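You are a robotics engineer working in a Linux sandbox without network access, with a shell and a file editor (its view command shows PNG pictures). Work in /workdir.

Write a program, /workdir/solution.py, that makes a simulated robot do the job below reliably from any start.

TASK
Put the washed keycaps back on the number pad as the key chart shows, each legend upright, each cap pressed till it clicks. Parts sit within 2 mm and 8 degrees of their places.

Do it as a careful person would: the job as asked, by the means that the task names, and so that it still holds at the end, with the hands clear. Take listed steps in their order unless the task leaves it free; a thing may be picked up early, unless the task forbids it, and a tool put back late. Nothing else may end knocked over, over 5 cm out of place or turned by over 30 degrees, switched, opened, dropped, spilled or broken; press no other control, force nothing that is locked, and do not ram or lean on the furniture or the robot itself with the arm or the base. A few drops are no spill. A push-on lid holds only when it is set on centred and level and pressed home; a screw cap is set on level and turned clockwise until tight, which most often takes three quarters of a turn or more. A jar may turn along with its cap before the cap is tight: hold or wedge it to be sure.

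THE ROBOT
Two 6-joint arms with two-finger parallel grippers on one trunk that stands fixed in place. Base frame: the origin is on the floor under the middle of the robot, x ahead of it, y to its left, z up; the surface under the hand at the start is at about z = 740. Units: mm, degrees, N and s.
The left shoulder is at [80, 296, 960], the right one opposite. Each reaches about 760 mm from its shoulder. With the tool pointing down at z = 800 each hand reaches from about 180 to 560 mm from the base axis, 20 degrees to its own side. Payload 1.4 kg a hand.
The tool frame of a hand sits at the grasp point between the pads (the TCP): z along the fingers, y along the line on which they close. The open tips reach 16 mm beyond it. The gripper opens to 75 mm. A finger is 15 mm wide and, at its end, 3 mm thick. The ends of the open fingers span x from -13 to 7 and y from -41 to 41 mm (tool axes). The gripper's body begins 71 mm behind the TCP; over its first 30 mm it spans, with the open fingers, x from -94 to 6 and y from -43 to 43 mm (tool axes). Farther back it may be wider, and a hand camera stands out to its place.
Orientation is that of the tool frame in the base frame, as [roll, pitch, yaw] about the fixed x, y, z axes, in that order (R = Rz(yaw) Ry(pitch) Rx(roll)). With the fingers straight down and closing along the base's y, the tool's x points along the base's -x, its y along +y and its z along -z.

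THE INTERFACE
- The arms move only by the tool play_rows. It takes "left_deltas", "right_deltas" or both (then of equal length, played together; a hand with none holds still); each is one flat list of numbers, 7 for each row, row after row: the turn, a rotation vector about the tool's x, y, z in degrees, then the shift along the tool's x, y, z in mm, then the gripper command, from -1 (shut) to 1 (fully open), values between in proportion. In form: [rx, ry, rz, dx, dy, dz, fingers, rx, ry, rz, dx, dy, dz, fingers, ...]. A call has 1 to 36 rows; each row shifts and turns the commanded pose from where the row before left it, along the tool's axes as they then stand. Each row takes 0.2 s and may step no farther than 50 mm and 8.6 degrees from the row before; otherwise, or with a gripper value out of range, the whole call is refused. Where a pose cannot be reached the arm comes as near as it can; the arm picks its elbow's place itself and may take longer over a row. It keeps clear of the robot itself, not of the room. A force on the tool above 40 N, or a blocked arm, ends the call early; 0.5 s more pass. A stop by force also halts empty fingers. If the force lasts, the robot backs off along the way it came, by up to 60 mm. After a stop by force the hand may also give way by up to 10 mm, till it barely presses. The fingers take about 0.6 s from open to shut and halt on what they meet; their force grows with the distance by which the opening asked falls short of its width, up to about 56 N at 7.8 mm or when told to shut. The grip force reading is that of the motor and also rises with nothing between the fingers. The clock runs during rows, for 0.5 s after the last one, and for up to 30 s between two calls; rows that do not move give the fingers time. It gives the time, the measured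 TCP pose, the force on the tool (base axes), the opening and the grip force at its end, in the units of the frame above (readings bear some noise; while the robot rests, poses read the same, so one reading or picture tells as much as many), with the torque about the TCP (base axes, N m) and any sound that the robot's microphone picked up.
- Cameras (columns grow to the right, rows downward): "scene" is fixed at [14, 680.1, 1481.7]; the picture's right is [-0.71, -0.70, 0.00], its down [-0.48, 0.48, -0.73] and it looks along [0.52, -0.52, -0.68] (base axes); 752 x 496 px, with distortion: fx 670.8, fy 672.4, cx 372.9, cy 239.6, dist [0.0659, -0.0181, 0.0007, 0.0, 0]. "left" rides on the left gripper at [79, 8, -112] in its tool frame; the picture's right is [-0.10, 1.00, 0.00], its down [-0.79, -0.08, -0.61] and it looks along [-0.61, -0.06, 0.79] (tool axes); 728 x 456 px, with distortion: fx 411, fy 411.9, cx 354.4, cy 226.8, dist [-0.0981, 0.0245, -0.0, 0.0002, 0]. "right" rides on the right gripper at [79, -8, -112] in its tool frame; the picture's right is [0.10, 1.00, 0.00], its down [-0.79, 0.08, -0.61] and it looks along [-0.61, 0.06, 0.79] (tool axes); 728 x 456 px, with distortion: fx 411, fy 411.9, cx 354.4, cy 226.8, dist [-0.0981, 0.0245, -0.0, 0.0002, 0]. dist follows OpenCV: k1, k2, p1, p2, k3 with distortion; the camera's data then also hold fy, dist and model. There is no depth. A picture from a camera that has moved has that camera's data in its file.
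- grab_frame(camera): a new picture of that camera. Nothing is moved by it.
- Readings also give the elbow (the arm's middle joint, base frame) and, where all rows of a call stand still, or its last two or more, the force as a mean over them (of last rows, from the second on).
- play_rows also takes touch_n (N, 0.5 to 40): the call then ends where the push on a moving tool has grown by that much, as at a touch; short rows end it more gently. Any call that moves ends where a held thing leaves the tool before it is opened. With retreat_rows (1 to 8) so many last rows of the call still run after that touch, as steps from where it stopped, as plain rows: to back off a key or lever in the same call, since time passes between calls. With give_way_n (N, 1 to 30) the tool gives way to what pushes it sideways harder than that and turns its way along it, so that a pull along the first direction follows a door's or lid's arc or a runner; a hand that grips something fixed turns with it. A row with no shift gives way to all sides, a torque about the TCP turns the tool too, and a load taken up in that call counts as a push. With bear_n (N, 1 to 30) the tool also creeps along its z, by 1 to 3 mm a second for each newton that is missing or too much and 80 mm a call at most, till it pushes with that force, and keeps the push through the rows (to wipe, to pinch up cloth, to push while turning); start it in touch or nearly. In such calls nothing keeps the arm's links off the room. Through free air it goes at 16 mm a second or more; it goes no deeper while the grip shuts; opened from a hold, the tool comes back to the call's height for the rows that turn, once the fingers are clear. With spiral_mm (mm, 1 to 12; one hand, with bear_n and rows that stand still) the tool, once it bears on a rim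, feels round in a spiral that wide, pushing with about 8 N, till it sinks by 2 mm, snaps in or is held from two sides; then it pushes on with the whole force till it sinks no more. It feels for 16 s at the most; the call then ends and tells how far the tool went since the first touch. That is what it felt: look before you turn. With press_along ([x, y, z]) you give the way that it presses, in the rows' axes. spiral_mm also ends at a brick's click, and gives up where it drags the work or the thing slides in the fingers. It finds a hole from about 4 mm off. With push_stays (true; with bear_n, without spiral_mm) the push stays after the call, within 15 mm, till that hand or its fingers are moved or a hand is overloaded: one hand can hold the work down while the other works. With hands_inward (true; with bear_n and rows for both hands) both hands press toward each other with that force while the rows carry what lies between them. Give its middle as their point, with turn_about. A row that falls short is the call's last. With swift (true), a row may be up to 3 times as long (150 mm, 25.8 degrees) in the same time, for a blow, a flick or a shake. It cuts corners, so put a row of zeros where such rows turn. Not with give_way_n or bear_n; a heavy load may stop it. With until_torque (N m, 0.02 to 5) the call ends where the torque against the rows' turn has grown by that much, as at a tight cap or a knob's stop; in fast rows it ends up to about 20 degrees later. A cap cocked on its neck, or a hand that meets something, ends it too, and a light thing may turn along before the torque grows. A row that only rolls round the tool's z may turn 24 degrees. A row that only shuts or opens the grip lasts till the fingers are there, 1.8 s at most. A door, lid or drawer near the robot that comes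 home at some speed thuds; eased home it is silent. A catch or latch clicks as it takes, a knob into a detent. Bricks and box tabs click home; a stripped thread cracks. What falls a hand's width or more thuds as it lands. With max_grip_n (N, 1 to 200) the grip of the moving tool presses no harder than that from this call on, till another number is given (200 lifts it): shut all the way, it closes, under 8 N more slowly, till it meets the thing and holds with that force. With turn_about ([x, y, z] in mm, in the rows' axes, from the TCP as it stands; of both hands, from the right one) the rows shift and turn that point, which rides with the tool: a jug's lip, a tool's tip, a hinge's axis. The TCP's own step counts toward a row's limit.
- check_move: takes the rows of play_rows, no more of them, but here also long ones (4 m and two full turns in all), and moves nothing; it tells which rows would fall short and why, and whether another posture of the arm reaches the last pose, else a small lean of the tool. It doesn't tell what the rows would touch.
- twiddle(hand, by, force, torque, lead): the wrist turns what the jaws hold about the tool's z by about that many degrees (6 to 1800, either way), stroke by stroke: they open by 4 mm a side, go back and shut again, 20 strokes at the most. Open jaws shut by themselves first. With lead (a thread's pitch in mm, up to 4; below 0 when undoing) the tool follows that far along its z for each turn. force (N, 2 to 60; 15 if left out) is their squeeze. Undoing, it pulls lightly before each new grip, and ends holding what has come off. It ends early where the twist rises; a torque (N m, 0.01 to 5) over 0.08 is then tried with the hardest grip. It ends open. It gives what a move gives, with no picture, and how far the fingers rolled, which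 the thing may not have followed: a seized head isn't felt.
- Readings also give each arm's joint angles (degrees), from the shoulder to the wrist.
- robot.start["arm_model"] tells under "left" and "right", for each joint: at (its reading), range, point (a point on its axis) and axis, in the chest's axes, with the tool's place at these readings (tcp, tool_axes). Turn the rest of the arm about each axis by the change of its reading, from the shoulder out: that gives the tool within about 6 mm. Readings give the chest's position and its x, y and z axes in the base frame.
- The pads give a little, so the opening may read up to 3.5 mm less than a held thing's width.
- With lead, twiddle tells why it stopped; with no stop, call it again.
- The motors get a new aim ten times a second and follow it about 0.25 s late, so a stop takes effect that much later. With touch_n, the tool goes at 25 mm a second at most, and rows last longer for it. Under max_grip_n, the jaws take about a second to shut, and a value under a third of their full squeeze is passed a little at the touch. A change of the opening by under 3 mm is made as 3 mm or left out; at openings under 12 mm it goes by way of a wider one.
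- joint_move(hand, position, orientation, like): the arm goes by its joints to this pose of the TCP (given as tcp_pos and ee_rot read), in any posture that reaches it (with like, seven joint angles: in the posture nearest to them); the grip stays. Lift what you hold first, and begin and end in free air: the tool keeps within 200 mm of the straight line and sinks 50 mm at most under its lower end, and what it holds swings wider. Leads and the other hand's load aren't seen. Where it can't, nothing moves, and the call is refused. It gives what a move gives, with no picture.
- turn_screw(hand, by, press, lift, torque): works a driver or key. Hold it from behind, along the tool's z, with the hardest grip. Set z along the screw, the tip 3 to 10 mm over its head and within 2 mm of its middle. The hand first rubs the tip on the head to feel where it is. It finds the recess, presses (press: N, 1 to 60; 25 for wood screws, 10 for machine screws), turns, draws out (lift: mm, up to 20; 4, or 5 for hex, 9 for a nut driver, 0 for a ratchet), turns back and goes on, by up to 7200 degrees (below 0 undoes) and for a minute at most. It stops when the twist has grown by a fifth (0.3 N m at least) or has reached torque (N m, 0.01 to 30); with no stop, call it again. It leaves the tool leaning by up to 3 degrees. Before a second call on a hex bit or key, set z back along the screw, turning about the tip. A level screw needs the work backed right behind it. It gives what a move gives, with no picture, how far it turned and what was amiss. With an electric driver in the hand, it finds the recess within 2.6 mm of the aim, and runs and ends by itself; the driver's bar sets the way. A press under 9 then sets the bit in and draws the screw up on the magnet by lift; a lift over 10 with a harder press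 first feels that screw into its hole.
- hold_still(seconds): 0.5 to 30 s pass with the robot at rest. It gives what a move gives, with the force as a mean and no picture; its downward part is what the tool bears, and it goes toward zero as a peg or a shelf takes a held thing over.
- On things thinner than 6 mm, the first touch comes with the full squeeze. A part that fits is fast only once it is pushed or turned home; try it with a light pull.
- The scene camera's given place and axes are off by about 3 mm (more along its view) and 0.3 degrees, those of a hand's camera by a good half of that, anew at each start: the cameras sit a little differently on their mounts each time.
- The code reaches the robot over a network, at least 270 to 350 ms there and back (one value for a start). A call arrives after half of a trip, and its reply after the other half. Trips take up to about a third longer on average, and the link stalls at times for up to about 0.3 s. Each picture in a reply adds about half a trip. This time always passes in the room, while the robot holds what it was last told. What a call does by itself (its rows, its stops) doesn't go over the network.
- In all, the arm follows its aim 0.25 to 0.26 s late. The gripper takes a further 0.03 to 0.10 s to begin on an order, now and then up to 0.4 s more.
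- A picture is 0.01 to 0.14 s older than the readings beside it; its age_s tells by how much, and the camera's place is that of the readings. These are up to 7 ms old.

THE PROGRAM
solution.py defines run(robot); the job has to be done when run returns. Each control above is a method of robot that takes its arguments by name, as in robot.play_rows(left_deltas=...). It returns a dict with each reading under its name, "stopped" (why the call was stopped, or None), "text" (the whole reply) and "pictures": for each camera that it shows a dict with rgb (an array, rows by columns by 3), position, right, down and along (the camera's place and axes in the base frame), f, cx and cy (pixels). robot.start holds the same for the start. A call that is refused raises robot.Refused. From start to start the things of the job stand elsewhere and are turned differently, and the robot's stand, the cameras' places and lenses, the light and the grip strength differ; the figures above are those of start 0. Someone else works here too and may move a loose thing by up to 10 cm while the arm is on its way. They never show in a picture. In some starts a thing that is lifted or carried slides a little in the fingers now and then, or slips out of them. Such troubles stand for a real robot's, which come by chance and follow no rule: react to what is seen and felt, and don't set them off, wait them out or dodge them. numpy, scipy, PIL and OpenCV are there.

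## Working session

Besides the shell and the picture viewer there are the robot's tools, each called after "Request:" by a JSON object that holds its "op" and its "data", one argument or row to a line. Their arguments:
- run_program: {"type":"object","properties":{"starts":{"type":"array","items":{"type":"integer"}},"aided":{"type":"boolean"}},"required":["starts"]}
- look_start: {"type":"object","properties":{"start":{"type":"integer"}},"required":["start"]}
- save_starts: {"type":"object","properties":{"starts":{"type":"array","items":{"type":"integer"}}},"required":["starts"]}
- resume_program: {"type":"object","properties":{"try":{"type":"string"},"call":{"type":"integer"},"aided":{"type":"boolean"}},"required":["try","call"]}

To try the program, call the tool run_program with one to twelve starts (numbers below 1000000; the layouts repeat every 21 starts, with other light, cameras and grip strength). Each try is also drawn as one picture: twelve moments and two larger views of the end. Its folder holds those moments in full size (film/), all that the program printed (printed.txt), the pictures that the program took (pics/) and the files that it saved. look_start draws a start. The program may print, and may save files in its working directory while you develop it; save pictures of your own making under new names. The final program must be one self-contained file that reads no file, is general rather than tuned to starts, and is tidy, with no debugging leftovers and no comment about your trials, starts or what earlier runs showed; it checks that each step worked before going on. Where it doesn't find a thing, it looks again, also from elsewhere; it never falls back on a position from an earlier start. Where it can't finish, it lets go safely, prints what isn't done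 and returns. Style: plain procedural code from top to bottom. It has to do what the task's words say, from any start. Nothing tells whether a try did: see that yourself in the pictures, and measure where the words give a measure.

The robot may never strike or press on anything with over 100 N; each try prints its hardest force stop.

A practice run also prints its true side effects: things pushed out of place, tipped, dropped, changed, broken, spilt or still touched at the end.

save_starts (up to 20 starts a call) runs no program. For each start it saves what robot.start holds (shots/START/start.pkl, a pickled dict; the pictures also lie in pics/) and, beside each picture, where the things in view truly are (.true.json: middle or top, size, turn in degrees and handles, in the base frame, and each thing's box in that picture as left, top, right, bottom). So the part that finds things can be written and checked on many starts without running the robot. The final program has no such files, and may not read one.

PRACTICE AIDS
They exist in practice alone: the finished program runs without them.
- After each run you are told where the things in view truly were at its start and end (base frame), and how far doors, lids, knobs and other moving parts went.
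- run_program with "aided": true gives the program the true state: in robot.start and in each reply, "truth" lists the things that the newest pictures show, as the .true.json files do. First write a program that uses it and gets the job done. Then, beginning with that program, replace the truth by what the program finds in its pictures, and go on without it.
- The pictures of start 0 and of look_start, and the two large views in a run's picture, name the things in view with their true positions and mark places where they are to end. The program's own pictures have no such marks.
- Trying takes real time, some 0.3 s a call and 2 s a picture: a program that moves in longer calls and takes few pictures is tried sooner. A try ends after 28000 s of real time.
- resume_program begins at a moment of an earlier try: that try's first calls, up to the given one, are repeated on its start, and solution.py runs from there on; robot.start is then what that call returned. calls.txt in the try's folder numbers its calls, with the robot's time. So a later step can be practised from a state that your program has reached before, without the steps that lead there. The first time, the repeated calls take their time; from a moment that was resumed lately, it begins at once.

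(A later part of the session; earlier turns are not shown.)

Request:
{"op": "run_program", "data": {
  "starts": [58,59,60,61,62,63,64,65,66,67,68,69],
  "aided": true
}}

```text
start 58: the program ran to its end; ended at 1425 s after 635 calls; force stops 0; side effects: none; picture: runs/059_start58/film.png
truly, at the start (base frame, mm): num lock keycap middle [502.0, -71.0, 746.0], turned 91.0 degrees; slash keycap middle [362.0, 180.0, 746.0], turned 129.0 degrees; star keycap middle [429.0, -62.0, 746.0], turned 57.0 degrees; minus keycap middle [541.0, -44.0, 746.0], turned 50.0 degrees; digit seven keycap middle [380.0, -209.0, 746.0], turned 153.0 degrees; digit eight keycap middle [344.0, 265.0, 746.0], turned 103.0 degrees; digit nine keycap middle [611.0, 172.0, 746.0], turned 19.0 degrees; plus keycap middle [428.0, 6.0, 746.0], turned 165.0 degrees; digit four keycap middle [536.0, 227.0, 746.0], turned -98.0 degrees; digit five keycap middle [547.0, 147.0, 746.0], turned -45.0 degrees; digit six keycap middle [480.0, 197.0, 746.0], turned 151.0 degrees; digit one keycap middle [381.0, 83.0, 746.0], turned 98.0 degrees; digit two keycap middle [455.0, -201.0, 746.0], turned -110.0 degrees; digit three keycap middle [357.0, -73.0, 746.0], turned -70.0 degrees; enter keycap middle [541.0, 299.0, 746.0], turned -34.0 degrees; digit zero keycap middle [548.0, -130.0, 746.0], turned -150.0 degrees
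truly, at the end (base frame, mm): num lock keycap middle [562.0, 76.0, 770.0], turned -89.0 degrees; slash keycap middle [561.0, 57.0, 770.0], turned -89.0 degrees; star keycap middle [561.0, 38.0, 770.0], turned -92.0 degrees; minus keycap middle [561.0, 19.0, 770.0], turned -89.0 degrees; digit seven keycap middle [542.0, 76.0, 770.0], turned -91.0 degrees; digit eight keycap middle [542.0, 57.0, 770.0], turned -91.0 degrees; digit nine keycap middle [542.0, 38.0, 770.0], turned -92.0 degrees; plus keycap middle [533.0, 19.0, 770.0], turned -90.0 degrees; digit four keycap middle [523.0, 76.0, 770.0], turned -90.0 degrees; digit five keycap middle [523.0, 57.0, 770.0], turned -88.0 degrees; digit six keycap middle [523.0, 38.0, 770.0], turned -92.0 degrees; digit one keycap middle [504.0, 76.0, 770.0], turned -87.0 degrees; digit two keycap middle [504.0, 57.0, 770.0], turned -88.0 degrees; digit three keycap middle [504.0, 38.0, 770.0], turned -88.0 degrees; enter keycap middle [495.0, 19.0, 770.0], turned -90.0 degrees; digit zero keycap middle [485.0, 67.0, 770.0], turned -90.0 degrees
END 17 [] {'/': 5} set() set()

start 59: the program ran to its end; ended at 1724 s after 744 calls; force stops 0; side effects: none; picture: runs/059_start59/film.png
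truly, at the start (base frame, mm): num lock keycap middle [523.0, 144.0, 746.0], turned -7.0 degrees; slash keycap middle [276.0, 277.0, 746.0], turned 104.0 degrees; star keycap middle [580.0, 272.0, 746.0], turned 21.0 degrees; minus keycap middle [589.0, 195.0, 746.0], turned 77.0 degrees; digit seven keycap middle [511.0, -24.0, 746.0], turned 18.0 degrees; digit eight keycap middle [398.0, -8.0, 746.0], turned 153.0 degrees; digit nine keycap middle [607.0, -53.0, 746.0], turned 39.0 degrees; plus keycap middle [535.0, -249.0, 746.0], turned 89.0 degrees; digit four keycap middle [486.0, 359.0, 746.0], turned 108.0 degrees; digit five keycap middle [380.0, 42.0, 746.0], turned 103.0 degrees; digit six keycap middle [722.0, 267.0, 746.0], turned 171.0 degrees; digit one keycap middle [378.0, 270.0, 746.0], turned 52.0 degrees; digit two keycap middle [522.0, 186.0, 746.0], turned 15.0 degrees; digit three keycap middle [333.0, 44.0, 746.0], turned 153.0 degrees; enter keycap middle [477.0, -107.0, 746.0], turned -23.0 degrees; digit zero keycap middle [558.0, -295.0, 746.0], turned -87.0 degrees
truly, at the end (base frame, mm): num lock keycap middle [562.0, 72.0, 770.0], turned -92.0 degrees; slash keycap middle [561.0, 53.0, 770.0], turned -92.0 degrees; star keycap middle [561.0, 34.0, 770.0], turned -93.0 degrees; minus keycap middle [560.0, 15.0, 770.0], turned -91.0 degrees; digit seven keycap middle [543.0, 73.0, 770.0], turned -94.0 degrees; digit eight keycap middle [542.0, 54.0, 770.0], turned -92.0 degrees; digit nine keycap middle [542.0, 35.0, 770.0], turned -90.0 degrees; plus keycap middle [532.0, 16.0, 770.0], turned -91.0 degrees; digit four keycap middle [523.0, 73.0, 770.0], turned -91.0 degrees; digit five keycap middle [523.0, 54.0, 770.0],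 turned -92.0 degrees; digit six keycap middle [523.0, 35.0, 770.0], turned -88.0 degrees; digit one keycap middle [504.0, 74.0, 770.0], turned -90.0 degrees; digit two keycap middle [504.0, 55.0, 770.0], turned -92.0 degrees; digit three keycap middle [504.0, 36.0, 770.0], turned -89.0 degrees; enter keycap middle [494.0, 17.0, 770.0], turned -92.0 degrees; digit zero keycap middle [485.0, 65.0, 770.0], turned -91.0 degrees
truly, parts that move: plus switch stem slides from 0 (shut) to 3 (open) mm: -0 at the start, -0 to 3.2 on the way, -0 at the end; enter switch stem slides from 0 (shut) to 3 (open) mm: -0 at the start, -0 to -0 on the way, -0 at the end; digit zero switch stem slides from 0 (shut) to 3 (open) mm: -0 at the start, -0 to -0 on the way, -0 at the end; digit four switch stem slides from 0 (shut) to 3 (open) mm: -0 at the start, -0 to -0 on the way, -0 at the end; digit one switch stem slides from 0 (shut) to 3 (open) mm: -0 at the start, -0 to -0 on the way, -0 at the end; digit seven switch stem slides from 0 (shut) to 3 (open) mm: -0 at the start, -0 to 3.2 on the way, 3.2 at the end; num lock switch stem slides from 0 (shut) to 3 (open) mm: -0 at the start, -0 to 3.2 on the way, 3.2 at the end; minus switch stem slides from 0 (shut) to 3 (open) mm: -0 at the start, -0 to 3.2 on the way, -0 at the end
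END 17 [] {'/': 3, '6': 5} set() set()

start 60: the program ran to its end; ended at 2015 s after 907 calls; force stops 0; side effects: none; picture: runs/059_start60/film.png
truly, at the start (base frame, mm): num lock keycap middle [440.0, 252.0, 746.0], turned -136.0 degrees; slash keycap middle [707.0, 246.0, 746.0], turned -123.0 degrees; star keycap middle [453.0, 212.0, 746.0], turned 51.0 degrees; minus keycap middle [593.0, -137.0, 746.0], turned 5.0 degrees; digit seven keycap middle [523.0, -129.0, 746.0], turned -116.0 degrees; digit eight keycap middle [494.0, 192.0, 746.0], turned -83.0 degrees; digit nine keycap middle [509.0, -46.0, 746.0], turned -42.0 degrees; plus keycap middle [418.0, -160.0, 746.0], turned 124.0 degrees; digit four keycap middle [398.0, 78.0, 746.0], turned 25.0 degrees; digit five keycap middle [623.0, -173.0, 746.0], turned -85.0 degrees; digit six keycap middle [458.0, -27.0, 746.0], turned -60.0 degrees; digit one keycap middle [520.0, 358.0, 746.0], turned 108.0 degrees; digit two keycap middle [318.0, -9.0, 746.0], turned -148.0 degrees; digit three keycap middle [371.0, 37.0, 746.0], turned -159.0 degrees; enter keycap middle [595.0, 198.0, 746.0], turned -70.0 degrees; digit zero keycap middle [548.0, -68.0, 746.0], turned -97.0 degrees
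truly, at the end (base frame, mm): num lock keycap middle [564.0, 76.0, 770.0], turned -90.0 degrees; slash keycap middle [563.0, 57.0, 770.0], turned -92.0 degrees; star keycap middle [563.0, 38.0, 770.0], turned -92.0 degrees; minus keycap middle [563.0, 19.0, 770.0], turned -92.0 degrees; digit seven keycap middle [544.0, 76.0, 770.0], turned -86.0 degrees; digit eight keycap middle [544.0, 57.0, 770.0], turned -91.0 degrees; digit nine keycap middle [544.0, 38.0, 770.0], turned -90.0 degrees; plus keycap middle [534.0, 19.0, 770.0], turned -90.0 degrees; digit four keycap middle [525.0, 77.0, 770.0], turned -90.0 degrees; digit five keycap middle [525.0, 58.0, 770.0], turned -91.0 degrees; digit six keycap middle [525.0, 39.0, 770.0], turned -89.0 degrees; digit one keycap middle [506.0, 77.0, 770.0], turned -93.0 degrees; digit two keycap middle [506.0, 58.0, 770.0], turned -89.0 degrees; digit three keycap middle [506.0, 39.0, 770.0], turned -88.0 degrees; enter keycap middle [496.0, 20.0, 770.0], turned -91.0 degrees; digit zero keycap middle [525.0, 45.0, 783.0], turned -88.0 degrees
END 16 ['0'] {'/': 3, 'mislaid': 5, '0': 18} set() {'6', '5'}

start 61: the program ran to its end; ended at 1545 s after 704 calls; force stops 0; side effects: none; picture: runs/059_start61/film.png
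truly, at the start (base frame, mm): num lock keycap middle [505.0, 260.0, 746.0], turned 28.0 degrees; slash keycap middle [450.0, 213.0, 746.0], turned 149.0 degrees; star keycap middle [614.0, 141.0, 746.0], turned 132.0 degrees; minus keycap middle [578.0, -29.0, 746.0], turned -143.0 degrees; digit seven keycap middle [498.0, -187.0, 746.0], turned 162.0 degrees; digit eight keycap middle [446.0, 270.0, 746.0], turned 24.0 degrees; digit nine keycap middle [587.0, -244.0, 746.0], turned -170.0 degrees; plus keycap middle [324.0, 61.0, 746.0], turned 13.0 degrees; digit four keycap middle [620.0, 218.0, 746.0], turned -67.0 degrees; digit five keycap middle [337.0, -60.0, 746.0], turned -52.0 degrees; digit six keycap middle [634.0, 54.0, 746.0], turned 106.0 degrees; digit one keycap middle [533.0, 314.0, 746.0], turned -167.0 degrees; digit two keycap middle [414.0, -1.0, 746.0], turned -143.0 degrees; digit three keycap middle [393.0, 117.0, 746.0], turned 175.0 degrees; enter keycap middle [479.0, -137.0, 746.0], turned 42.0 degrees; digit zero keycap middle [488.0, -52.0, 746.0], turned -52.0 degrees
truly, at the end (base frame, mm): num lock keycap middle [562.0, 76.0, 770.0], turned -92.0 degrees; slash keycap middle [562.0, 56.0, 770.0], turned -90.0 degrees; star keycap middle [562.0, 37.0, 770.0], turned -92.0 degrees; minus keycap middle [562.0, 18.0, 770.0], turned -89.0 degrees; digit seven keycap middle [543.0, 75.0, 770.0], turned -90.0 degrees; digit eight keycap middle [543.0, 56.0, 770.0], turned -90.0 degrees; digit nine keycap middle [543.0, 37.0, 770.0], turned -91.0 degrees; plus keycap middle [533.0, 18.0, 770.0], turned -88.0 degrees; digit four keycap middle [524.0, 75.0, 770.0], turned -85.0 degrees; digit five keycap middle [524.0, 56.0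, 770.0], turned -88.0 degrees; digit six keycap middle [524.0, 37.0, 770.0], turned -89.0 degrees; digit one keycap middle [505.0, 75.0, 770.0], turned -91.0 degrees; digit two keycap middle [505.0, 56.0, 770.0], turned -89.0 degrees; digit three keycap middle [505.0, 37.0, 770.0], turned -92.0 degrees; enter keycap middle [495.0, 18.0, 770.0], turned -90.0 degrees; digit zero keycap middle [486.0, 66.0, 770.0], turned -89.0 degrees
truly, parts that move: plus switch stem slides from 0 (shut) to 3 (open) mm: -0 at the start, -0 to 3.2 on the way, -0 at the end; minus switch stem slides from 0 (shut) to 3 (open) mm: -0 at the start, -0 to 3.2 on the way, -0 at the end; enter switch stem slides from 0 (shut) to 3 (open) mm: -0 at the start, -0 to 3.2 on the way, 3.2 at the end; digit six switch stem slides from 0 (shut) to 3 (open) mm: -0 at the start, -0 to -0 on the way, -0 at the end; digit nine switch stem slides from 0 (shut) to 3 (open) mm: -0 at the start, -0 to -0 on the way, -0 at the end; decimal point switch stem slides from 0 (shut) to 3 (open) mm: -0 at the start, -0 to -0 on the way, -0 at the end; digit three switch stem slides from 0 (shut) to 3 (open) mm: -0 at the start, -0 to -0 on the way, -0 at the end; digit zero switch stem slides from 0 (shut) to 3 (open) mm: -0 at the start, -0 to -0 on the way, -0 at the end
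END 17 [] {'6': 3} set() set()

start 62: the program ran to its end; ended at 1559 s after 682 calls; force stops 0; side effects: none; picture: runs/059_start62/film.png
truly, at the start (base frame, mm): num lock keycap middle [569.0, 309.0, 746.0], turned 82.0 degrees; slash keycap middle [428.0, 230.0, 746.0], turned -136.0 degrees; star keycap middle [429.0, 55.0, 746.0], turned 151.0 degrees; minus keycap middle [589.0, -223.0, 746.0], turned 175.0 degrees; digit seven keycap middle [500.0, -119.0, 746.0], turned 79.0 degrees; digit eight keycap middle [362.0, 259.0, 746.0], turned 7.0 degrees; digit nine keycap middle [634.0, -103.0, 746.0], turned -123.0 degrees; plus keycap middle [575.0, -18.0, 746.0], turned -174.0 degrees; digit four keycap middle [624.0, 174.0, 746.0], turned -150.0 degrees; digit five keycap middle [358.0, 132.0, 746.0], turned 43.0 degrees; digit six keycap middle [508.0, 450.0, 746.0], turned -62.0 degrees; digit one keycap middle [715.0, 401.0, 746.0], turned -150.0 degrees; digit two keycap middle [621.0, 98.0, 746.0], turned -176.0 degrees; digit three keycap middle [412.0, 133.0, 746.0], turned 43.0 degrees; enter keycap middle [342.0, 20.0, 746.0], turned 80.0 degrees; digit zero keycap middle [564.0, -87.0, 746.0], turned -76.0 degrees
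truly, at the end (base frame, mm): num lock keycap middle [562.0, 125.0, 770.0], turned -90.0 degrees; slash keycap middle [562.0, 106.0, 770.0], turned -92.0 degrees; star keycap middle [562.0, 87.0, 770.0], turned -89.0 degrees; minus keycap middle [561.0, 68.0, 770.0], turned -91.0 degrees; digit seven keycap middle [543.0, 125.0, 770.0], turned -89.0 degrees; digit eight keycap middle [543.0, 106.0, 770.0], turned -91.0 degrees; digit nine keycap middle [542.0, 87.0, 770.0], turned -91.0 degrees; plus keycap middle [533.0, 68.0, 770.0], turned -91.0 degrees; digit four keycap middle [524.0, 125.0, 770.0], turned -91.0 degrees; digit five keycap middle [524.0, 106.0, 770.0], turned -92.0 degrees; digit six keycap middle [523.0, 87.0, 770.0], turned -91.0 degrees; digit one keycap middle [505.0, 125.0, 770.0], turned -91.0 degrees; digit two keycap middle [505.0, 106.0, 770.0], turned -90.0 degrees; digit three keycap middle [504.0, 87.0, 770.0], turned -92.0 degrees; enter keycap middle [495.0, 68.0, 770.0], turned -90.0 degrees; digit zero keycap middle [486.0, 116.0, 770.0], turned -90.0 degrees
END 17 [] {'2': 3} set() set()

start 63: the program ran to its end; ended at 1245 s after 582 calls; force stops 0; side effects: none; picture: runs/059_start63/film.png
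truly, at the start (base frame, mm): num lock keycap middle [635.0, 254.0, 746.0], turned 15.0 degrees; slash keycap middle [377.0, 325.0, 746.0], turned 52.0 degrees; star keycap middle [479.0, 14.0, 746.0], turned -69.0 degrees; minus keycap middle [410.0, 136.0, 746.0], turned -19.0 degrees; digit seven keycap middle [592.0, -151.0, 746.0], turned 129.0 degrees; digit eight keycap middle [533.0, 415.0, 746.0], turned -42.0 degrees; digit nine keycap middle [354.0, 164.0, 746.0], turned 82.0 degrees; plus keycap middle [273.0, 6.0, 746.0], turned 119.0 degrees; digit four keycap middle [642.0, 459.0, 746.0], turned 68.0 degrees; digit five keycap middle [565.0, -191.0, 746.0], turned -156.0 degrees; digit six keycap middle [453.0, 396.0, 746.0], turned -145.0 degrees; digit one keycap middle [352.0, 258.0, 746.0], turned -70.0 degrees; digit two keycap middle [518.0, 38.0, 746.0], turned -160.0 degrees; digit three keycap middle [542.0, 310.0, 746.0], turned -102.0 degrees; enter keycap middle [513.0, 242.0, 746.0], turned -4.0 degrees; digit zero keycap middle [399.0, 227.0, 746.0], turned -49.0 degrees
truly, at the end (base frame, mm): num lock keycap middle [562.0, 175.0, 770.0], turned -91.0 degrees; slash keycap middle [562.0, 156.0, 770.0], turned -89.0 degrees; star keycap middle [562.0, 137.0, 770.0], turned -91.0 degrees; minus keycap middle [562.0, 118.0, 770.0], turned -92.0 degrees; digit seven keycap middle [543.0, 175.0, 770.0], turned -91.0 degrees; digit eight keycap middle [543.0, 156.0, 770.0], turned -92.0 degrees; digit nine keycap middle [543.0, 137.0, 770.0], turned -90.0 degrees; plus keycap middle [533.0, 118.0, 770.0], turned -90.0 degrees; digit four keycap middle [524.0, 175.0, 770.0], turned -92.0 degrees; digit five keycap middle [524.0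, 156.0, 770.0], turned -91.0 degrees; digit six keycap middle [524.0, 137.0, 770.0], turned -91.0 degrees; digit one keycap middle [505.0, 175.0, 770.0], turned -89.0 degrees; digit two keycap middle [505.0, 156.0, 770.0], turned -90.0 degrees; digit three keycap middle [505.0, 137.0, 770.0], turned -89.0 degrees; enter keycap middle [495.0, 118.0, 770.0], turned -91.0 degrees; digit zero keycap middle [486.0, 165.0, 770.0], turned -91.0 degrees
truly, parts that move: decimal point switch stem slides from 0 (shut) to 3 (open) mm: -0 at the start, -0 to -0 on the way, -0 at the end; digit two switch stem slides from 0 (shut) to 3 (open) mm: -0 at the start, -0 to -0 on the way, -0 at the end; enter switch stem slides from 0 (shut) to 3 (open) mm: -0 at the start, -0 to -0 on the way, -0 at the end; plus switch stem slides from 0 (shut) to 3 (open) mm: -0 at the start, -0 to 3.2 on the way, 3.2 at the end; minus switch stem slides from 0 (shut) to 3 (open) mm: -0 at the start, -0 to 3.2 on the way, 3.2 at the end; star switch stem slides from 0 (shut) to 3 (open) mm: -0 at the start, -0 to 3.2 on the way, 3.2 at the end; digit nine switch stem slides from 0 (shut) to 3 (open) mm: -0 at the start, -0 to 3.2 on the way, 3.2 at the end; digit zero switch stem slides from 0 (shut) to 3 (open) mm: -0 at the start, -0 to -0 on the way, -0 at the end
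END 17 [] {'/': 3, '4': 3} set() set()

start 64: the program ran to its end; ended at 1302 s after 588 calls; force stops 0; side effects: none; picture: runs/059_start64/film.png
truly, at the start (base frame, mm): num lock keycap middle [363.0, 133.0, 746.0], turned -89.0 degrees; slash keycap middle [438.0, 302.0, 746.0], turned -154.0 degrees; star keycap middle [357.0, 375.0, 746.0], turned 168.0 degrees; minus keycap middle [539.0, 288.0, 746.0], turned 176.0 degrees; digit seven keycap middle [336.0, 74.0, 746.0], turned 74.0 degrees; digit eight keycap middle [558.0, 226.0, 746.0], turned -171.0 degrees; digit nine keycap middle [594.0, -207.0, 746.0], turned -140.0 degrees; plus keycap middle [454.0, -62.0, 746.0], turned -145.0 degrees; digit four keycap middle [600.0, 226.0, 746.0], turned 144.0 degrees; digit five keycap middle [639.0, -176.0, 746.0], turned 5.0 degrees; digit six keycap middle [501.0, 267.0, 746.0], turned -131.0 degrees; digit one keycap middle [505.0, 223.0, 746.0], turned 155.0 degrees; digit two keycap middle [549.0, -28.0, 746.0], turned -17.0 degrees; digit three keycap middle [441.0, 10.0, 746.0], turned -59.0 degrees; enter keycap middle [514.0, 376.0, 746.0], turned -97.0 degrees; digit zero keycap middle [523.0, -145.0, 746.0], turned 168.0 degrees
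truly, at the end (base frame, mm): num lock keycap middle [561.0, 128.0, 770.0], turned -92.0 degrees; slash keycap middle [561.0, 109.0, 770.0], turned -90.0 degrees; star keycap middle [560.0, 90.0, 770.0], turned -90.0 degrees; minus keycap middle [560.0, 71.0, 770.0], turned -90.0 degrees; digit seven keycap middle [542.0, 128.0, 770.0], turned -88.0 degrees; digit eight keycap middle [542.0, 109.0, 770.0], turned -93.0 degrees; digit nine keycap middle [541.0, 90.0, 770.0], turned -90.0 degrees; plus keycap middle [532.0, 71.0, 770.0], turned -91.0 degrees; digit four keycap middle [523.0, 129.0, 770.0], turned -90.0 degrees; digit five keycap middle [522.0, 109.0, 770.0], turned -93.0 degrees; digit six keycap middle [522.0, 90.0, 770.0], turned -89.0 degrees; digit one keycap middle [503.0, 129.0, 770.0], turned -89.0 degrees; digit two keycap middle [503.0, 110.0, 770.0], turned -89.0 degrees; digit three keycap middle [503.0, 90.0, 770.0], turned -91.0 degrees; enter keycap middle [494.0, 71.0, 770.0], turned -91.0 degrees; digit zero keycap middle [484.0, 119.0, 770.0], turned -90.0 degrees
END 17 [] {'9': 3, '0': 3} set() set()

start 65: the program ran to its end; ended at 1477 s after 656 calls; force stops 0; side effects: none; picture: runs/059_start65/film.png
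truly, at the start (base frame, mm): num lock keycap middle [536.0, 195.0, 746.0], turned 56.0 degrees; slash keycap middle [620.0, 380.0, 746.0], turned 98.0 degrees; star keycap middle [546.0, 400.0, 746.0], turned 71.0 degrees; minus keycap middle [541.0, -220.0, 746.0], turned -169.0 degrees; digit seven keycap middle [550.0, -75.0, 746.0], turned 68.0 degrees; digit eight keycap middle [511.0, 266.0, 746.0], turned 28.0 degrees; digit nine keycap middle [414.0, 71.0, 746.0], turned -154.0 degrees; plus keycap middle [658.0, -239.0, 746.0], turned 25.0 degrees; digit four keycap middle [379.0, 207.0, 746.0], turned 120.0 degrees; digit five keycap middle [462.0, -39.0, 746.0], turned 165.0 degrees; digit six keycap middle [596.0, -28.0, 746.0], turned -22.0 degrees; digit one keycap middle [361.0, 334.0, 746.0], turned -112.0 degrees; digit two keycap middle [550.0, 269.0, 746.0], turned 82.0 degrees; digit three keycap middle [500.0, -75.0, 746.0], turned -83.0 degrees; enter keycap middle [449.0, 152.0, 746.0], turned 53.0 degrees; digit zero keycap middle [481.0, -262.0, 746.0], turned -144.0 degrees
truly, at the end (base frame, mm): num lock keycap middle [563.0, 76.0, 770.0], turned -93.0 degrees; slash keycap middle [563.0, 57.0, 770.0], turned -90.0 degrees; star keycap middle [563.0, 38.0, 770.0], turned -92.0 degrees; minus keycap middle [562.0, 19.0, 770.0], turned -91.0 degrees; digit seven keycap middle [544.0, 76.0, 770.0], turned -90.0 degrees; digit eight keycap middle [544.0, 57.0, 770.0], turned -92.0 degrees; digit nine keycap middle [544.0, 38.0, 770.0], turned -92.0 degrees; plus keycap middle [534.0, 19.0, 770.0], turned -91.0 degrees; digit four keycap middle [525.0, 76.0, 770.0], turned -93.0 degrees; digit five keycap middle [525.0, 57.0, 770.0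], turned -92.0 degrees; digit six keycap middle [525.0, 38.0, 770.0], turned -85.0 degrees; digit one keycap middle [506.0, 77.0, 770.0], turned -91.0 degrees; digit two keycap middle [506.0, 58.0, 770.0], turned -92.0 degrees; digit three keycap middle [505.0, 39.0, 770.0], turned -89.0 degrees; enter keycap middle [496.0, 20.0, 770.0], turned -91.0 degrees; digit zero keycap middle [487.0, 67.0, 770.0], turned -91.0 degrees
END 17 [] {'*': 3, '/': 3, '2': 3} set() set()

start 66: the program ran to its end; ended at 1476 s after 640 calls; force stops 0; side effects: none; picture: runs/059_start66/film.png
truly, at the start (base frame, mm): num lock keycap middle [429.0, 182.0, 746.0], turned -167.0 degrees; slash keycap middle [435.0, 132.0, 746.0], turned -103.0 degrees; star keycap middle [298.0, 193.0, 746.0], turned 87.0 degrees; minus keycap middle [413.0, -57.0, 746.0], turned 49.0 degrees; digit seven keycap middle [579.0, -160.0, 746.0], turned -26.0 degrees; digit eight keycap middle [391.0, 293.0, 746.0], turned -167.0 degrees; digit nine keycap middle [388.0, 112.0, 746.0], turned -131.0 degrees; plus keycap middle [612.0, -52.0, 746.0], turned -164.0 degrees; digit four keycap middle [581.0, 267.0, 746.0], turned 112.0 degrees; digit five keycap middle [323.0, -33.0, 746.0], turned -84.0 degrees; digit six keycap middle [713.0, 331.0, 746.0], turned -90.0 degrees; digit one keycap middle [544.0, 307.0, 746.0], turned -90.0 degrees; digit two keycap middle [565.0, -72.0, 746.0], turned -18.0 degrees; digit three keycap middle [561.0, 195.0, 746.0], turned 53.0 degrees; enter keycap middle [477.0, 269.0, 746.0], turned -22.0 degrees; digit zero keycap middle [355.0, -139.0, 746.0], turned 115.0 degrees
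truly, at the end (base frame, mm): num lock keycap middle [561.0, 77.0, 770.0], turned -90.0 degrees; slash keycap middle [562.0, 58.0, 770.0], turned -89.0 degrees; star keycap middle [562.0, 39.0, 770.0], turned -89.0 degrees; minus keycap middle [562.0, 20.0, 770.0], turned -90.0 degrees; digit seven keycap middle [542.0, 77.0, 770.0], turned -88.0 degrees; digit eight keycap middle [542.0, 58.0, 770.0], turned -90.0 degrees; digit nine keycap middle [543.0, 39.0, 770.0], turned -91.0 degrees; plus keycap middle [533.0, 19.0, 770.0], turned -90.0 degrees; digit four keycap middle [523.0, 77.0, 770.0], turned -94.0 degrees; digit five keycap middle [523.0, 57.0, 770.0], turned -90.0 degrees; digit six keycap middle [524.0, 38.0, 770.0], turned -87.0 degrees; digit one keycap middle [504.0, 76.0, 770.0], turned -87.0 degrees; digit two keycap middle [504.0, 57.0, 770.0], turned -90.0 degrees; digit three keycap middle [504.0, 38.0, 770.0], turned -92.0 degrees; enter keycap middle [495.0, 19.0, 770.0], turned -90.0 degrees; digit zero keycap middle [485.0, 67.0, 770.0], turned -91.0 degrees
END 17 [] {'0': 3} set() set()

start 67: the program ran to its end; ended at 1731 s after 793 calls; force stops 0; side effects: none; picture: runs/059_start67/film.png
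truly, at the start (base frame, mm): num lock keycap middle [687.0, 328.0, 746.0], turned 31.0 degrees; slash keycap middle [331.0, 266.0, 746.0], turned 158.0 degrees; star keycap middle [535.0, 205.0, 746.0], turned 114.0 degrees; minus keycap middle [372.0, -184.0, 746.0], turned -46.0 degrees; digit seven keycap middle [465.0, 153.0, 746.0], turned 126.0 degrees; digit eight keycap middle [421.0, 127.0, 746.0], turned 97.0 degrees; digit nine keycap middle [474.0, -54.0, 746.0], turned 41.0 degrees; plus keycap middle [318.0, -90.0, 746.0], turned 114.0 degrees; digit four keycap middle [310.0, 80.0, 746.0], turned 149.0 degrees; digit five keycap middle [475.0, -123.0, 746.0], turned 11.0 degrees; digit six keycap middle [515.0, 156.0, 746.0], turned 76.0 degrees; digit one keycap middle [346.0, 381.0, 746.0], turned -160.0 degrees; digit two keycap middle [478.0, -198.0, 746.0], turned 163.0 degrees; digit three keycap middle [523.0, -83.0, 746.0], turned -64.0 degrees; enter keycap middle [668.0, 255.0, 746.0], turned -56.0 degrees; digit zero keycap middle [575.0, -126.0, 746.0], turned 132.0 degrees
truly, at the end (base frame, mm): num lock keycap middle [562.0, 78.0, 770.0], turned -89.0 degrees; slash keycap middle [562.0, 59.0, 770.0], turned -91.0 degrees; star keycap middle [562.0, 39.0, 770.0], turned -93.0 degrees; minus keycap middle [562.0, 20.0, 770.0], turned -90.0 degrees; digit seven keycap middle [543.0, 78.0, 770.0], turned -89.0 degrees; digit eight keycap middle [543.0, 59.0, 770.0], turned -90.0 degrees; digit nine keycap middle [543.0, 40.0, 770.0], turned -88.0 degrees; plus keycap middle [533.0, 21.0, 770.0], turned -90.0 degrees; digit four keycap middle [524.0, 78.0, 770.0], turned -88.0 degrees; digit five keycap middle [524.0, 59.0,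 770.0], turned -90.0 degrees; digit six keycap middle [524.0, 40.0, 770.0], turned -91.0 degrees; digit one keycap middle [505.0, 78.0, 770.0], turned -92.0 degrees; digit two keycap middle [505.0, 59.0, 770.0], turned -90.0 degrees; digit three keycap middle [505.0, 40.0, 770.0], turned -89.0 degrees; enter keycap middle [495.0, 21.0, 770.0], turned -91.0 degrees; digit zero keycap middle [486.0, 69.0, 770.0], turned -91.0 degrees
END 17 [] {'/': 3, '6': 3, '1': 3, '0': 3} set() set()

start 68: the program ran to its end; ended at 1590 s after 729 calls; force stops 0; side effects: none; picture: runs/059_start68/film.png
truly, at the start (base frame, mm): num lock keycap middle [584.0, 174.0, 746.0], turned 19.0 degrees; slash keycap middle [514.0, 139.0, 746.0], turned 59.0 degrees; star keycap middle [312.0, 193.0, 746.0], turned 50.0 degrees; minus keycap middle [422.0, 152.0, 746.0], turned 9.0 degrees; digit seven keycap middle [491.0, -179.0, 746.0], turned -24.0 degrees; digit eight keycap middle [456.0, -49.0, 746.0], turned -100.0 degrees; digit nine keycap middle [291.0, 90.0, 746.0], turned -49.0 degrees; plus keycap middle [518.0, -232.0, 746.0], turned -72.0 degrees; digit four keycap middle [409.0, 30.0, 746.0], turned 26.0 degrees; digit five keycap middle [600.0, -146.0, 746.0], turned -112.0 degrees; digit six keycap middle [604.0, 329.0, 746.0], turned -138.0 degrees; digit one keycap middle [343.0, 18.0, 746.0], turned 139.0 degrees; digit two keycap middle [548.0, 236.0, 746.0], turned 85.0 degrees; digit three keycap middle [417.0, -73.0, 746.0], turned 93.0 degrees; enter keycap middle [574.0, 412.0, 746.0], turned -123.0 degrees; digit zero keycap middle [608.0, -61.0, 746.0], turned 61.0 degrees
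truly, at the end (base frame, mm): num lock keycap middle [562.0, 75.0, 770.0], turned -92.0 degrees; slash keycap middle [562.0, 56.0, 770.0], turned -89.0 degrees; star keycap middle [562.0, 37.0, 770.0], turned -91.0 degrees; minus keycap middle [562.0, 18.0, 770.0], turned -92.0 degrees; digit seven keycap middle [542.0, 75.0, 770.0], turned -89.0 degrees; digit eight keycap middle [543.0, 56.0, 770.0], turned -89.0 degrees; digit nine keycap middle [543.0, 37.0, 770.0], turned -91.0 degrees; plus keycap middle [533.0, 18.0, 770.0], turned -90.0 degrees; digit four keycap middle [523.0, 75.0, 770.0], turned -90.0 degrees; digit five keycap middle [524.0, 56.0, 770.0], turned -88.0 degrees; digit six keycap middle [524.0, 36.0, 770.0], turned -90.0 degrees; digit one keycap middle [504.0, 74.0, 770.0], turned -89.0 degrees; digit two keycap middle [505.0, 55.0, 770.0], turned -87.0 degrees; digit three keycap middle [505.0, 36.0, 770.0], turned -90.0 degrees; enter keycap middle [495.0, 17.0, 770.0], turned -89.0 degrees; digit zero keycap middle [485.0, 65.0, 770.0], turned -89.0 degrees
END 17 [] {'/': 3, '0': 3} set() set()

start 69: the program ran to its end; ended at 1442 s after 655 calls; force stops 0; side effects: none; picture: runs/059_start69/film.png
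truly, at the start (base frame, mm): num lock keycap middle [541.0, 316.0, 746.0], turned 179.0 degrees; slash keycap middle [593.0, 336.0, 746.0], turned -170.0 degrees; star keycap middle [351.0, 299.0, 746.0], turned -167.0 degrees; minus keycap middle [404.0, 18.0, 746.0], turned 98.0 degrees; digit seven keycap middle [590.0, -125.0, 746.0], turned 124.0 degrees; digit eight keycap middle [474.0, 73.0, 746.0], turned -91.0 degrees; digit nine keycap middle [369.0, 244.0, 746.0], turned 56.0 degrees; plus keycap middle [491.0, -147.0, 746.0], turned 133.0 degrees; digit four keycap middle [401.0, 100.0, 746.0], turned 151.0 degrees; digit five keycap middle [502.0, -45.0, 746.0], turned -121.0 degrees; digit six keycap middle [625.0, 62.0, 746.0], turned -61.0 degrees; digit one keycap middle [611.0, -14.0, 746.0], turned -50.0 degrees; digit two keycap middle [420.0, 316.0, 746.0], turned 18.0 degrees; digit three keycap middle [421.0, 204.0, 746.0], turned 99.0 degrees; enter keycap middle [500.0, 492.0, 746.0], turned 50.0 degrees; digit zero keycap middle [552.0, 27.0, 746.0], turned -13.0 degrees
truly, at the end (base frame, mm): num lock keycap middle [562.0, 174.0, 770.0], turned -93.0 degrees; slash keycap middle [562.0, 154.0, 770.0], turned -90.0 degrees; star keycap middle [562.0, 135.0, 770.0], turned -90.0 degrees; minus keycap middle [562.0, 116.0, 770.0], turned -90.0 degrees; digit seven keycap middle [543.0, 174.0, 770.0], turned -92.0 degrees; digit eight keycap middle [543.0, 155.0, 770.0], turned -91.0 degrees; digit nine keycap middle [543.0, 135.0, 770.0], turned -91.0 degrees; plus keycap middle [533.0, 116.0, 770.0], turned -90.0 degrees; digit four keycap middle [524.0, 174.0, 770.0], turned -92.0 degrees; digit five keycap middle [524.0,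 155.0, 770.0], turned -93.0 degrees; digit six keycap middle [524.0, 135.0, 770.0], turned -90.0 degrees; digit one keycap middle [505.0, 174.0, 770.0], turned -89.0 degrees; digit two keycap middle [505.0, 155.0, 770.0], turned -90.0 degrees; digit three keycap middle [505.0, 136.0, 770.0], turned -91.0 degrees; enter keycap middle [495.0, 116.0, 770.0], turned -90.0 degrees; digit zero keycap middle [486.0, 164.0, 770.0], turned -91.0 degrees
END 17 [] {'/': 4, '0': 3} set() set()
```

```bash
cd /workdir; python dev/s3.py runs/059_start60; grep -c DROPPED runs/059_*/out.txt; grep -H "WAY UP" runs/059_*/out.txt | sed 's/runs\/059_//; s/\/out.txt://' | cut -c1-150
```

```text
== runs/059_start60 calls 907 search E7 (-) [-] (*) 
* #81:450,149,746/t0 hv(l,90,28) a G9.5/8.7 R a G9.9/8.8 R o o NOT o o OK 
/ #113:707,246,746/t0 hv(l,270,48) a a G6.1/6.0 R DOWN R 
/ #133:423,145,746/t0 lose [/] 
Num #171:440,252,746/t0 hv(l,270,28) a G9.2/8.0 R R DOWN [Num] 
+ #209:418,-160,746/t0 hv(r,90,20) lose a G5.5/6.1 R DOWN [+] [9] [8] 
7 #291:523,-129,746/t0 hv(l,270,36) a*7 G8.6/4.0 R DOWN 
7 #365:525,-133,746/t0 hv(r,270,36) a G9.3/8.8 R o ! o*4 OK [6] [5] [4] [Enter] [3] [2] 
1 #550:520,358,746/t0 hv(l,76,20) lose a G6.7/4.6 R DOWN R 
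1 #565:477,243,746/t0 hv(l,180,28) a G9.8/9.7 R o STOP DROPPED lose NOT PRESS0 OK 
. #593: hv(l,180,28) a a G9.2/8.8 R R o o OK 
0 #619:548,-68,746/t0 
0 #639:548,-68,746/t0 hv(r,180,28) a a G8.9/8.1 R STOP DROPPED lose s399 s368 s245 PINCH#667(520,38,783/t0) DROPPED lose s264 s219 s134 lose E23 s259 s265 s128 lose E30 s265 s259 s134 lose 
runs/059_start58/out.txt:0
runs/059_start59/out.txt:0
runs/059_start60/out.txt:3
runs/059_start61/out.txt:1
runs/059_start62/out.txt:0
runs/059_start63/out.txt:0
runs/059_start64/out.txt:0
runs/059_start65/out.txt:0
runs/059_start66/out.txt:0
runs/059_start67/out.txt:0
runs/059_start68/out.txt:1
runs/059_start69/out.txt:0
start58  WAY UP / left [-0.07 -0.07 -0.07 -0.03  0.02  0.   -0.05  0.    0.03] -0.026 yaw 49 [([331.0, 119.0, 746.0], 49.0, 0, [740.0, 752.0])]
start58  WAY UP 0 right [-0.18 -0.05 -0.1  -0.15 -0.17 -0.23 -0.15 -0.08 -0.32] -0.159 yaw -149 [([548.0, -130.0, 746.0], -150.0, 0, [740.0, 752.0])]
start59  WAY UP / left [-0.1  -0.1  -0.07 -0.13 -0.13 -0.2  -0.08 -0.07 -0.05] -0.104 yaw 104 [([276.0, 277.0, 746.0], 104.0, 0, [740.0, 752.0])]
start59  WAY UP 0 right [0.17 0.13 0.25 0.1  0.18 0.25 0.08 0.28 0.13] 0.176 yaw -85 [([558.0, -295.0, 746.0], -87.0, 0, [740.0, 752.0])]
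start60  WAY UP / left [ 0.1  -0.1  -0.08 -0.02 -0.05 -0.1  -0.08 -0.03 -0.07] -0.048 yaw 159 [([423.0, 145.0, 746.0], 158.0, 0, [740.0, 752.0])]
start60  WAY UP 0 right [-0.05 -0.02 -0.22 -0.07 -0.05 -0.22 -0.08 -0.03 -0.17] -0.100 yaw -96 [([548.0, -68.0, 746.0], -97.0, 0, [740.0, 752.0])]
start61  WAY UP / left [-0.23 -0.12 -0.18 -0.1  -0.22 -0.2  -0.23 -0.22 -0.2 ] -0.189 yaw 149 [([450.0, 213.0, 746.0], 149.0, 0, [740.0, 752.0])]
start61  WAY UP 0 right [0.1  0.18 0.18 0.05 0.07 0.25 0.03 0.1  0.25] 0.135 yaw -52 [([488.0, -52.0, 746.0], -52.0, 0, [740.0, 752.0])]
start62  WAY UP / left [-0.05 -0.03 -0.03 -0.03 -0.05 -0.05 -0.05 -0.07 -0.07] -0.048 yaw -135 [([428.0, 230.0, 746.0], -136.0, 0, [740.0, 752.0])]
start62  WAY UP 0 right [0.05 0.03 0.22 0.07 0.03 0.2  0.12 0.07 0.2 ] 0.109 yaw -75 [([564.0, -87.0, 746.0], -76.0, 0, [740.0, 752.0])]
start63  WAY UP / left [-0.02  0.03  0.    0.03  0.03  0.07  0.05  0.02 -0.02] 0.022 yaw 53 [([377.0, 325.0, 746.0], 52.0, 0, [740.0, 752.0])]
start63  WAY UP 0 left [0.03 0.1  0.18 0.07 0.17 0.17 0.03 0.2  0.22] 0.130 yaw -48 [([399.0, 227.0, 746.0], -49.0, 0, [740.0, 752.0])]
start64  WAY UP / left [-0.05 -0.1  -0.18 -0.13 -0.05 -0.08 -0.02  0.03 -0.2 ] -0.087 yaw -154 [([438.0, 302.0, 746.0], -154.0, 0, [740.0, 752.0])]
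start64  WAY UP 0 right [-0.07 -0.05  0.   -0.07 -0.08  0.02 -0.05  0.02 -0.02] -0.033 yaw 169 [([523.0, -145.0, 746.0], 168.0, 0, [740.0, 752.0])]
start65  WAY UP / left [-0.2  -0.27 -0.2  -0.25 -0.22 -0.18 -0.25 -0.25 -0.12] -0.215 yaw 98 [([620.0, 380.0, 746.0], 98.0, 0, [740.0, 752.0])]
start65  WAY UP 0 right [-0.2  -0.32 -0.35 -0.25 -0.23 -0.3  -0.2  -0.17 -0.35] -0.263 yaw -143 [([481.0, -262.0, 746.0], -144.0, 0, [740.0, 752.0])]
start66  WAY UP / left [ 0.03 -0.03 -0.05 -0.02 -0.03 -0.07 -0.03 -0.02 -0.07] -0.031 yaw -103 [([435.0, 132.0, 746.0], -103.0, 0, [740.0, 752.0])]
start66  WAY UP 0 right [-0.15 -0.05  0.02 -0.18 -0.08 -0.12 -0.18 -0.02 -0.05] -0.091 yaw 115 [([355.0, -139.0, 746.0], 115.0, 0, [740.0, 752.0])]
start67  WAY UP / left [-0.23 -0.17 -0.15 -0.2  -0.1  -0.12 -0.45 -0.35 -0.12] -0.209 yaw 158 [([331.0, 266.0, 746.0], 158.0, 0, [740.0, 752.0])]
start67  WAY UP 0 right [-0.25 -0.08 -0.07 -0.17 -0.02 -0.05 -0.17 -0.02 -0.07] -0.098 yaw 133 [([575.0, -126.0, 746.0], 132.0, 0, [740.0, 752.0])]
start68  WAY UP / left [ 0.18  0.15 -0.12 -0.02  0.15 -0.02  0.05  0.05 -0.08] 0.039 yaw 59 [([514.0, 139.0, 746.0], 59.0, 0, [740.0, 752.0])]
start68  WAY UP 0 right [0.03 0.13 0.13 0.02 0.08 0.18 0.02 0.15 0.13] 0.098 yaw -47 [([420.0, -28.0, 746.0], -48.0, 0, [740.0, 752.0])]
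start69  WAY UP / left [-0.2  -0.08 -0.07 -0.03 -0.03 -0.13 -0.05 -0.22 -0.1 ] -0.102 yaw 121 [([485.0, 242.0, 746.0], 119.0, 0, [740.0, 752.0])]
start69  WAY UP 0 left [ 0.03  0.03  0.12 -0.02  0.05  0.2   0.    0.03  0.18] 0.070 yaw -68 [([483.0, 30.0, 746.0], -69.0, 0, [740.0, 752.0])]
```

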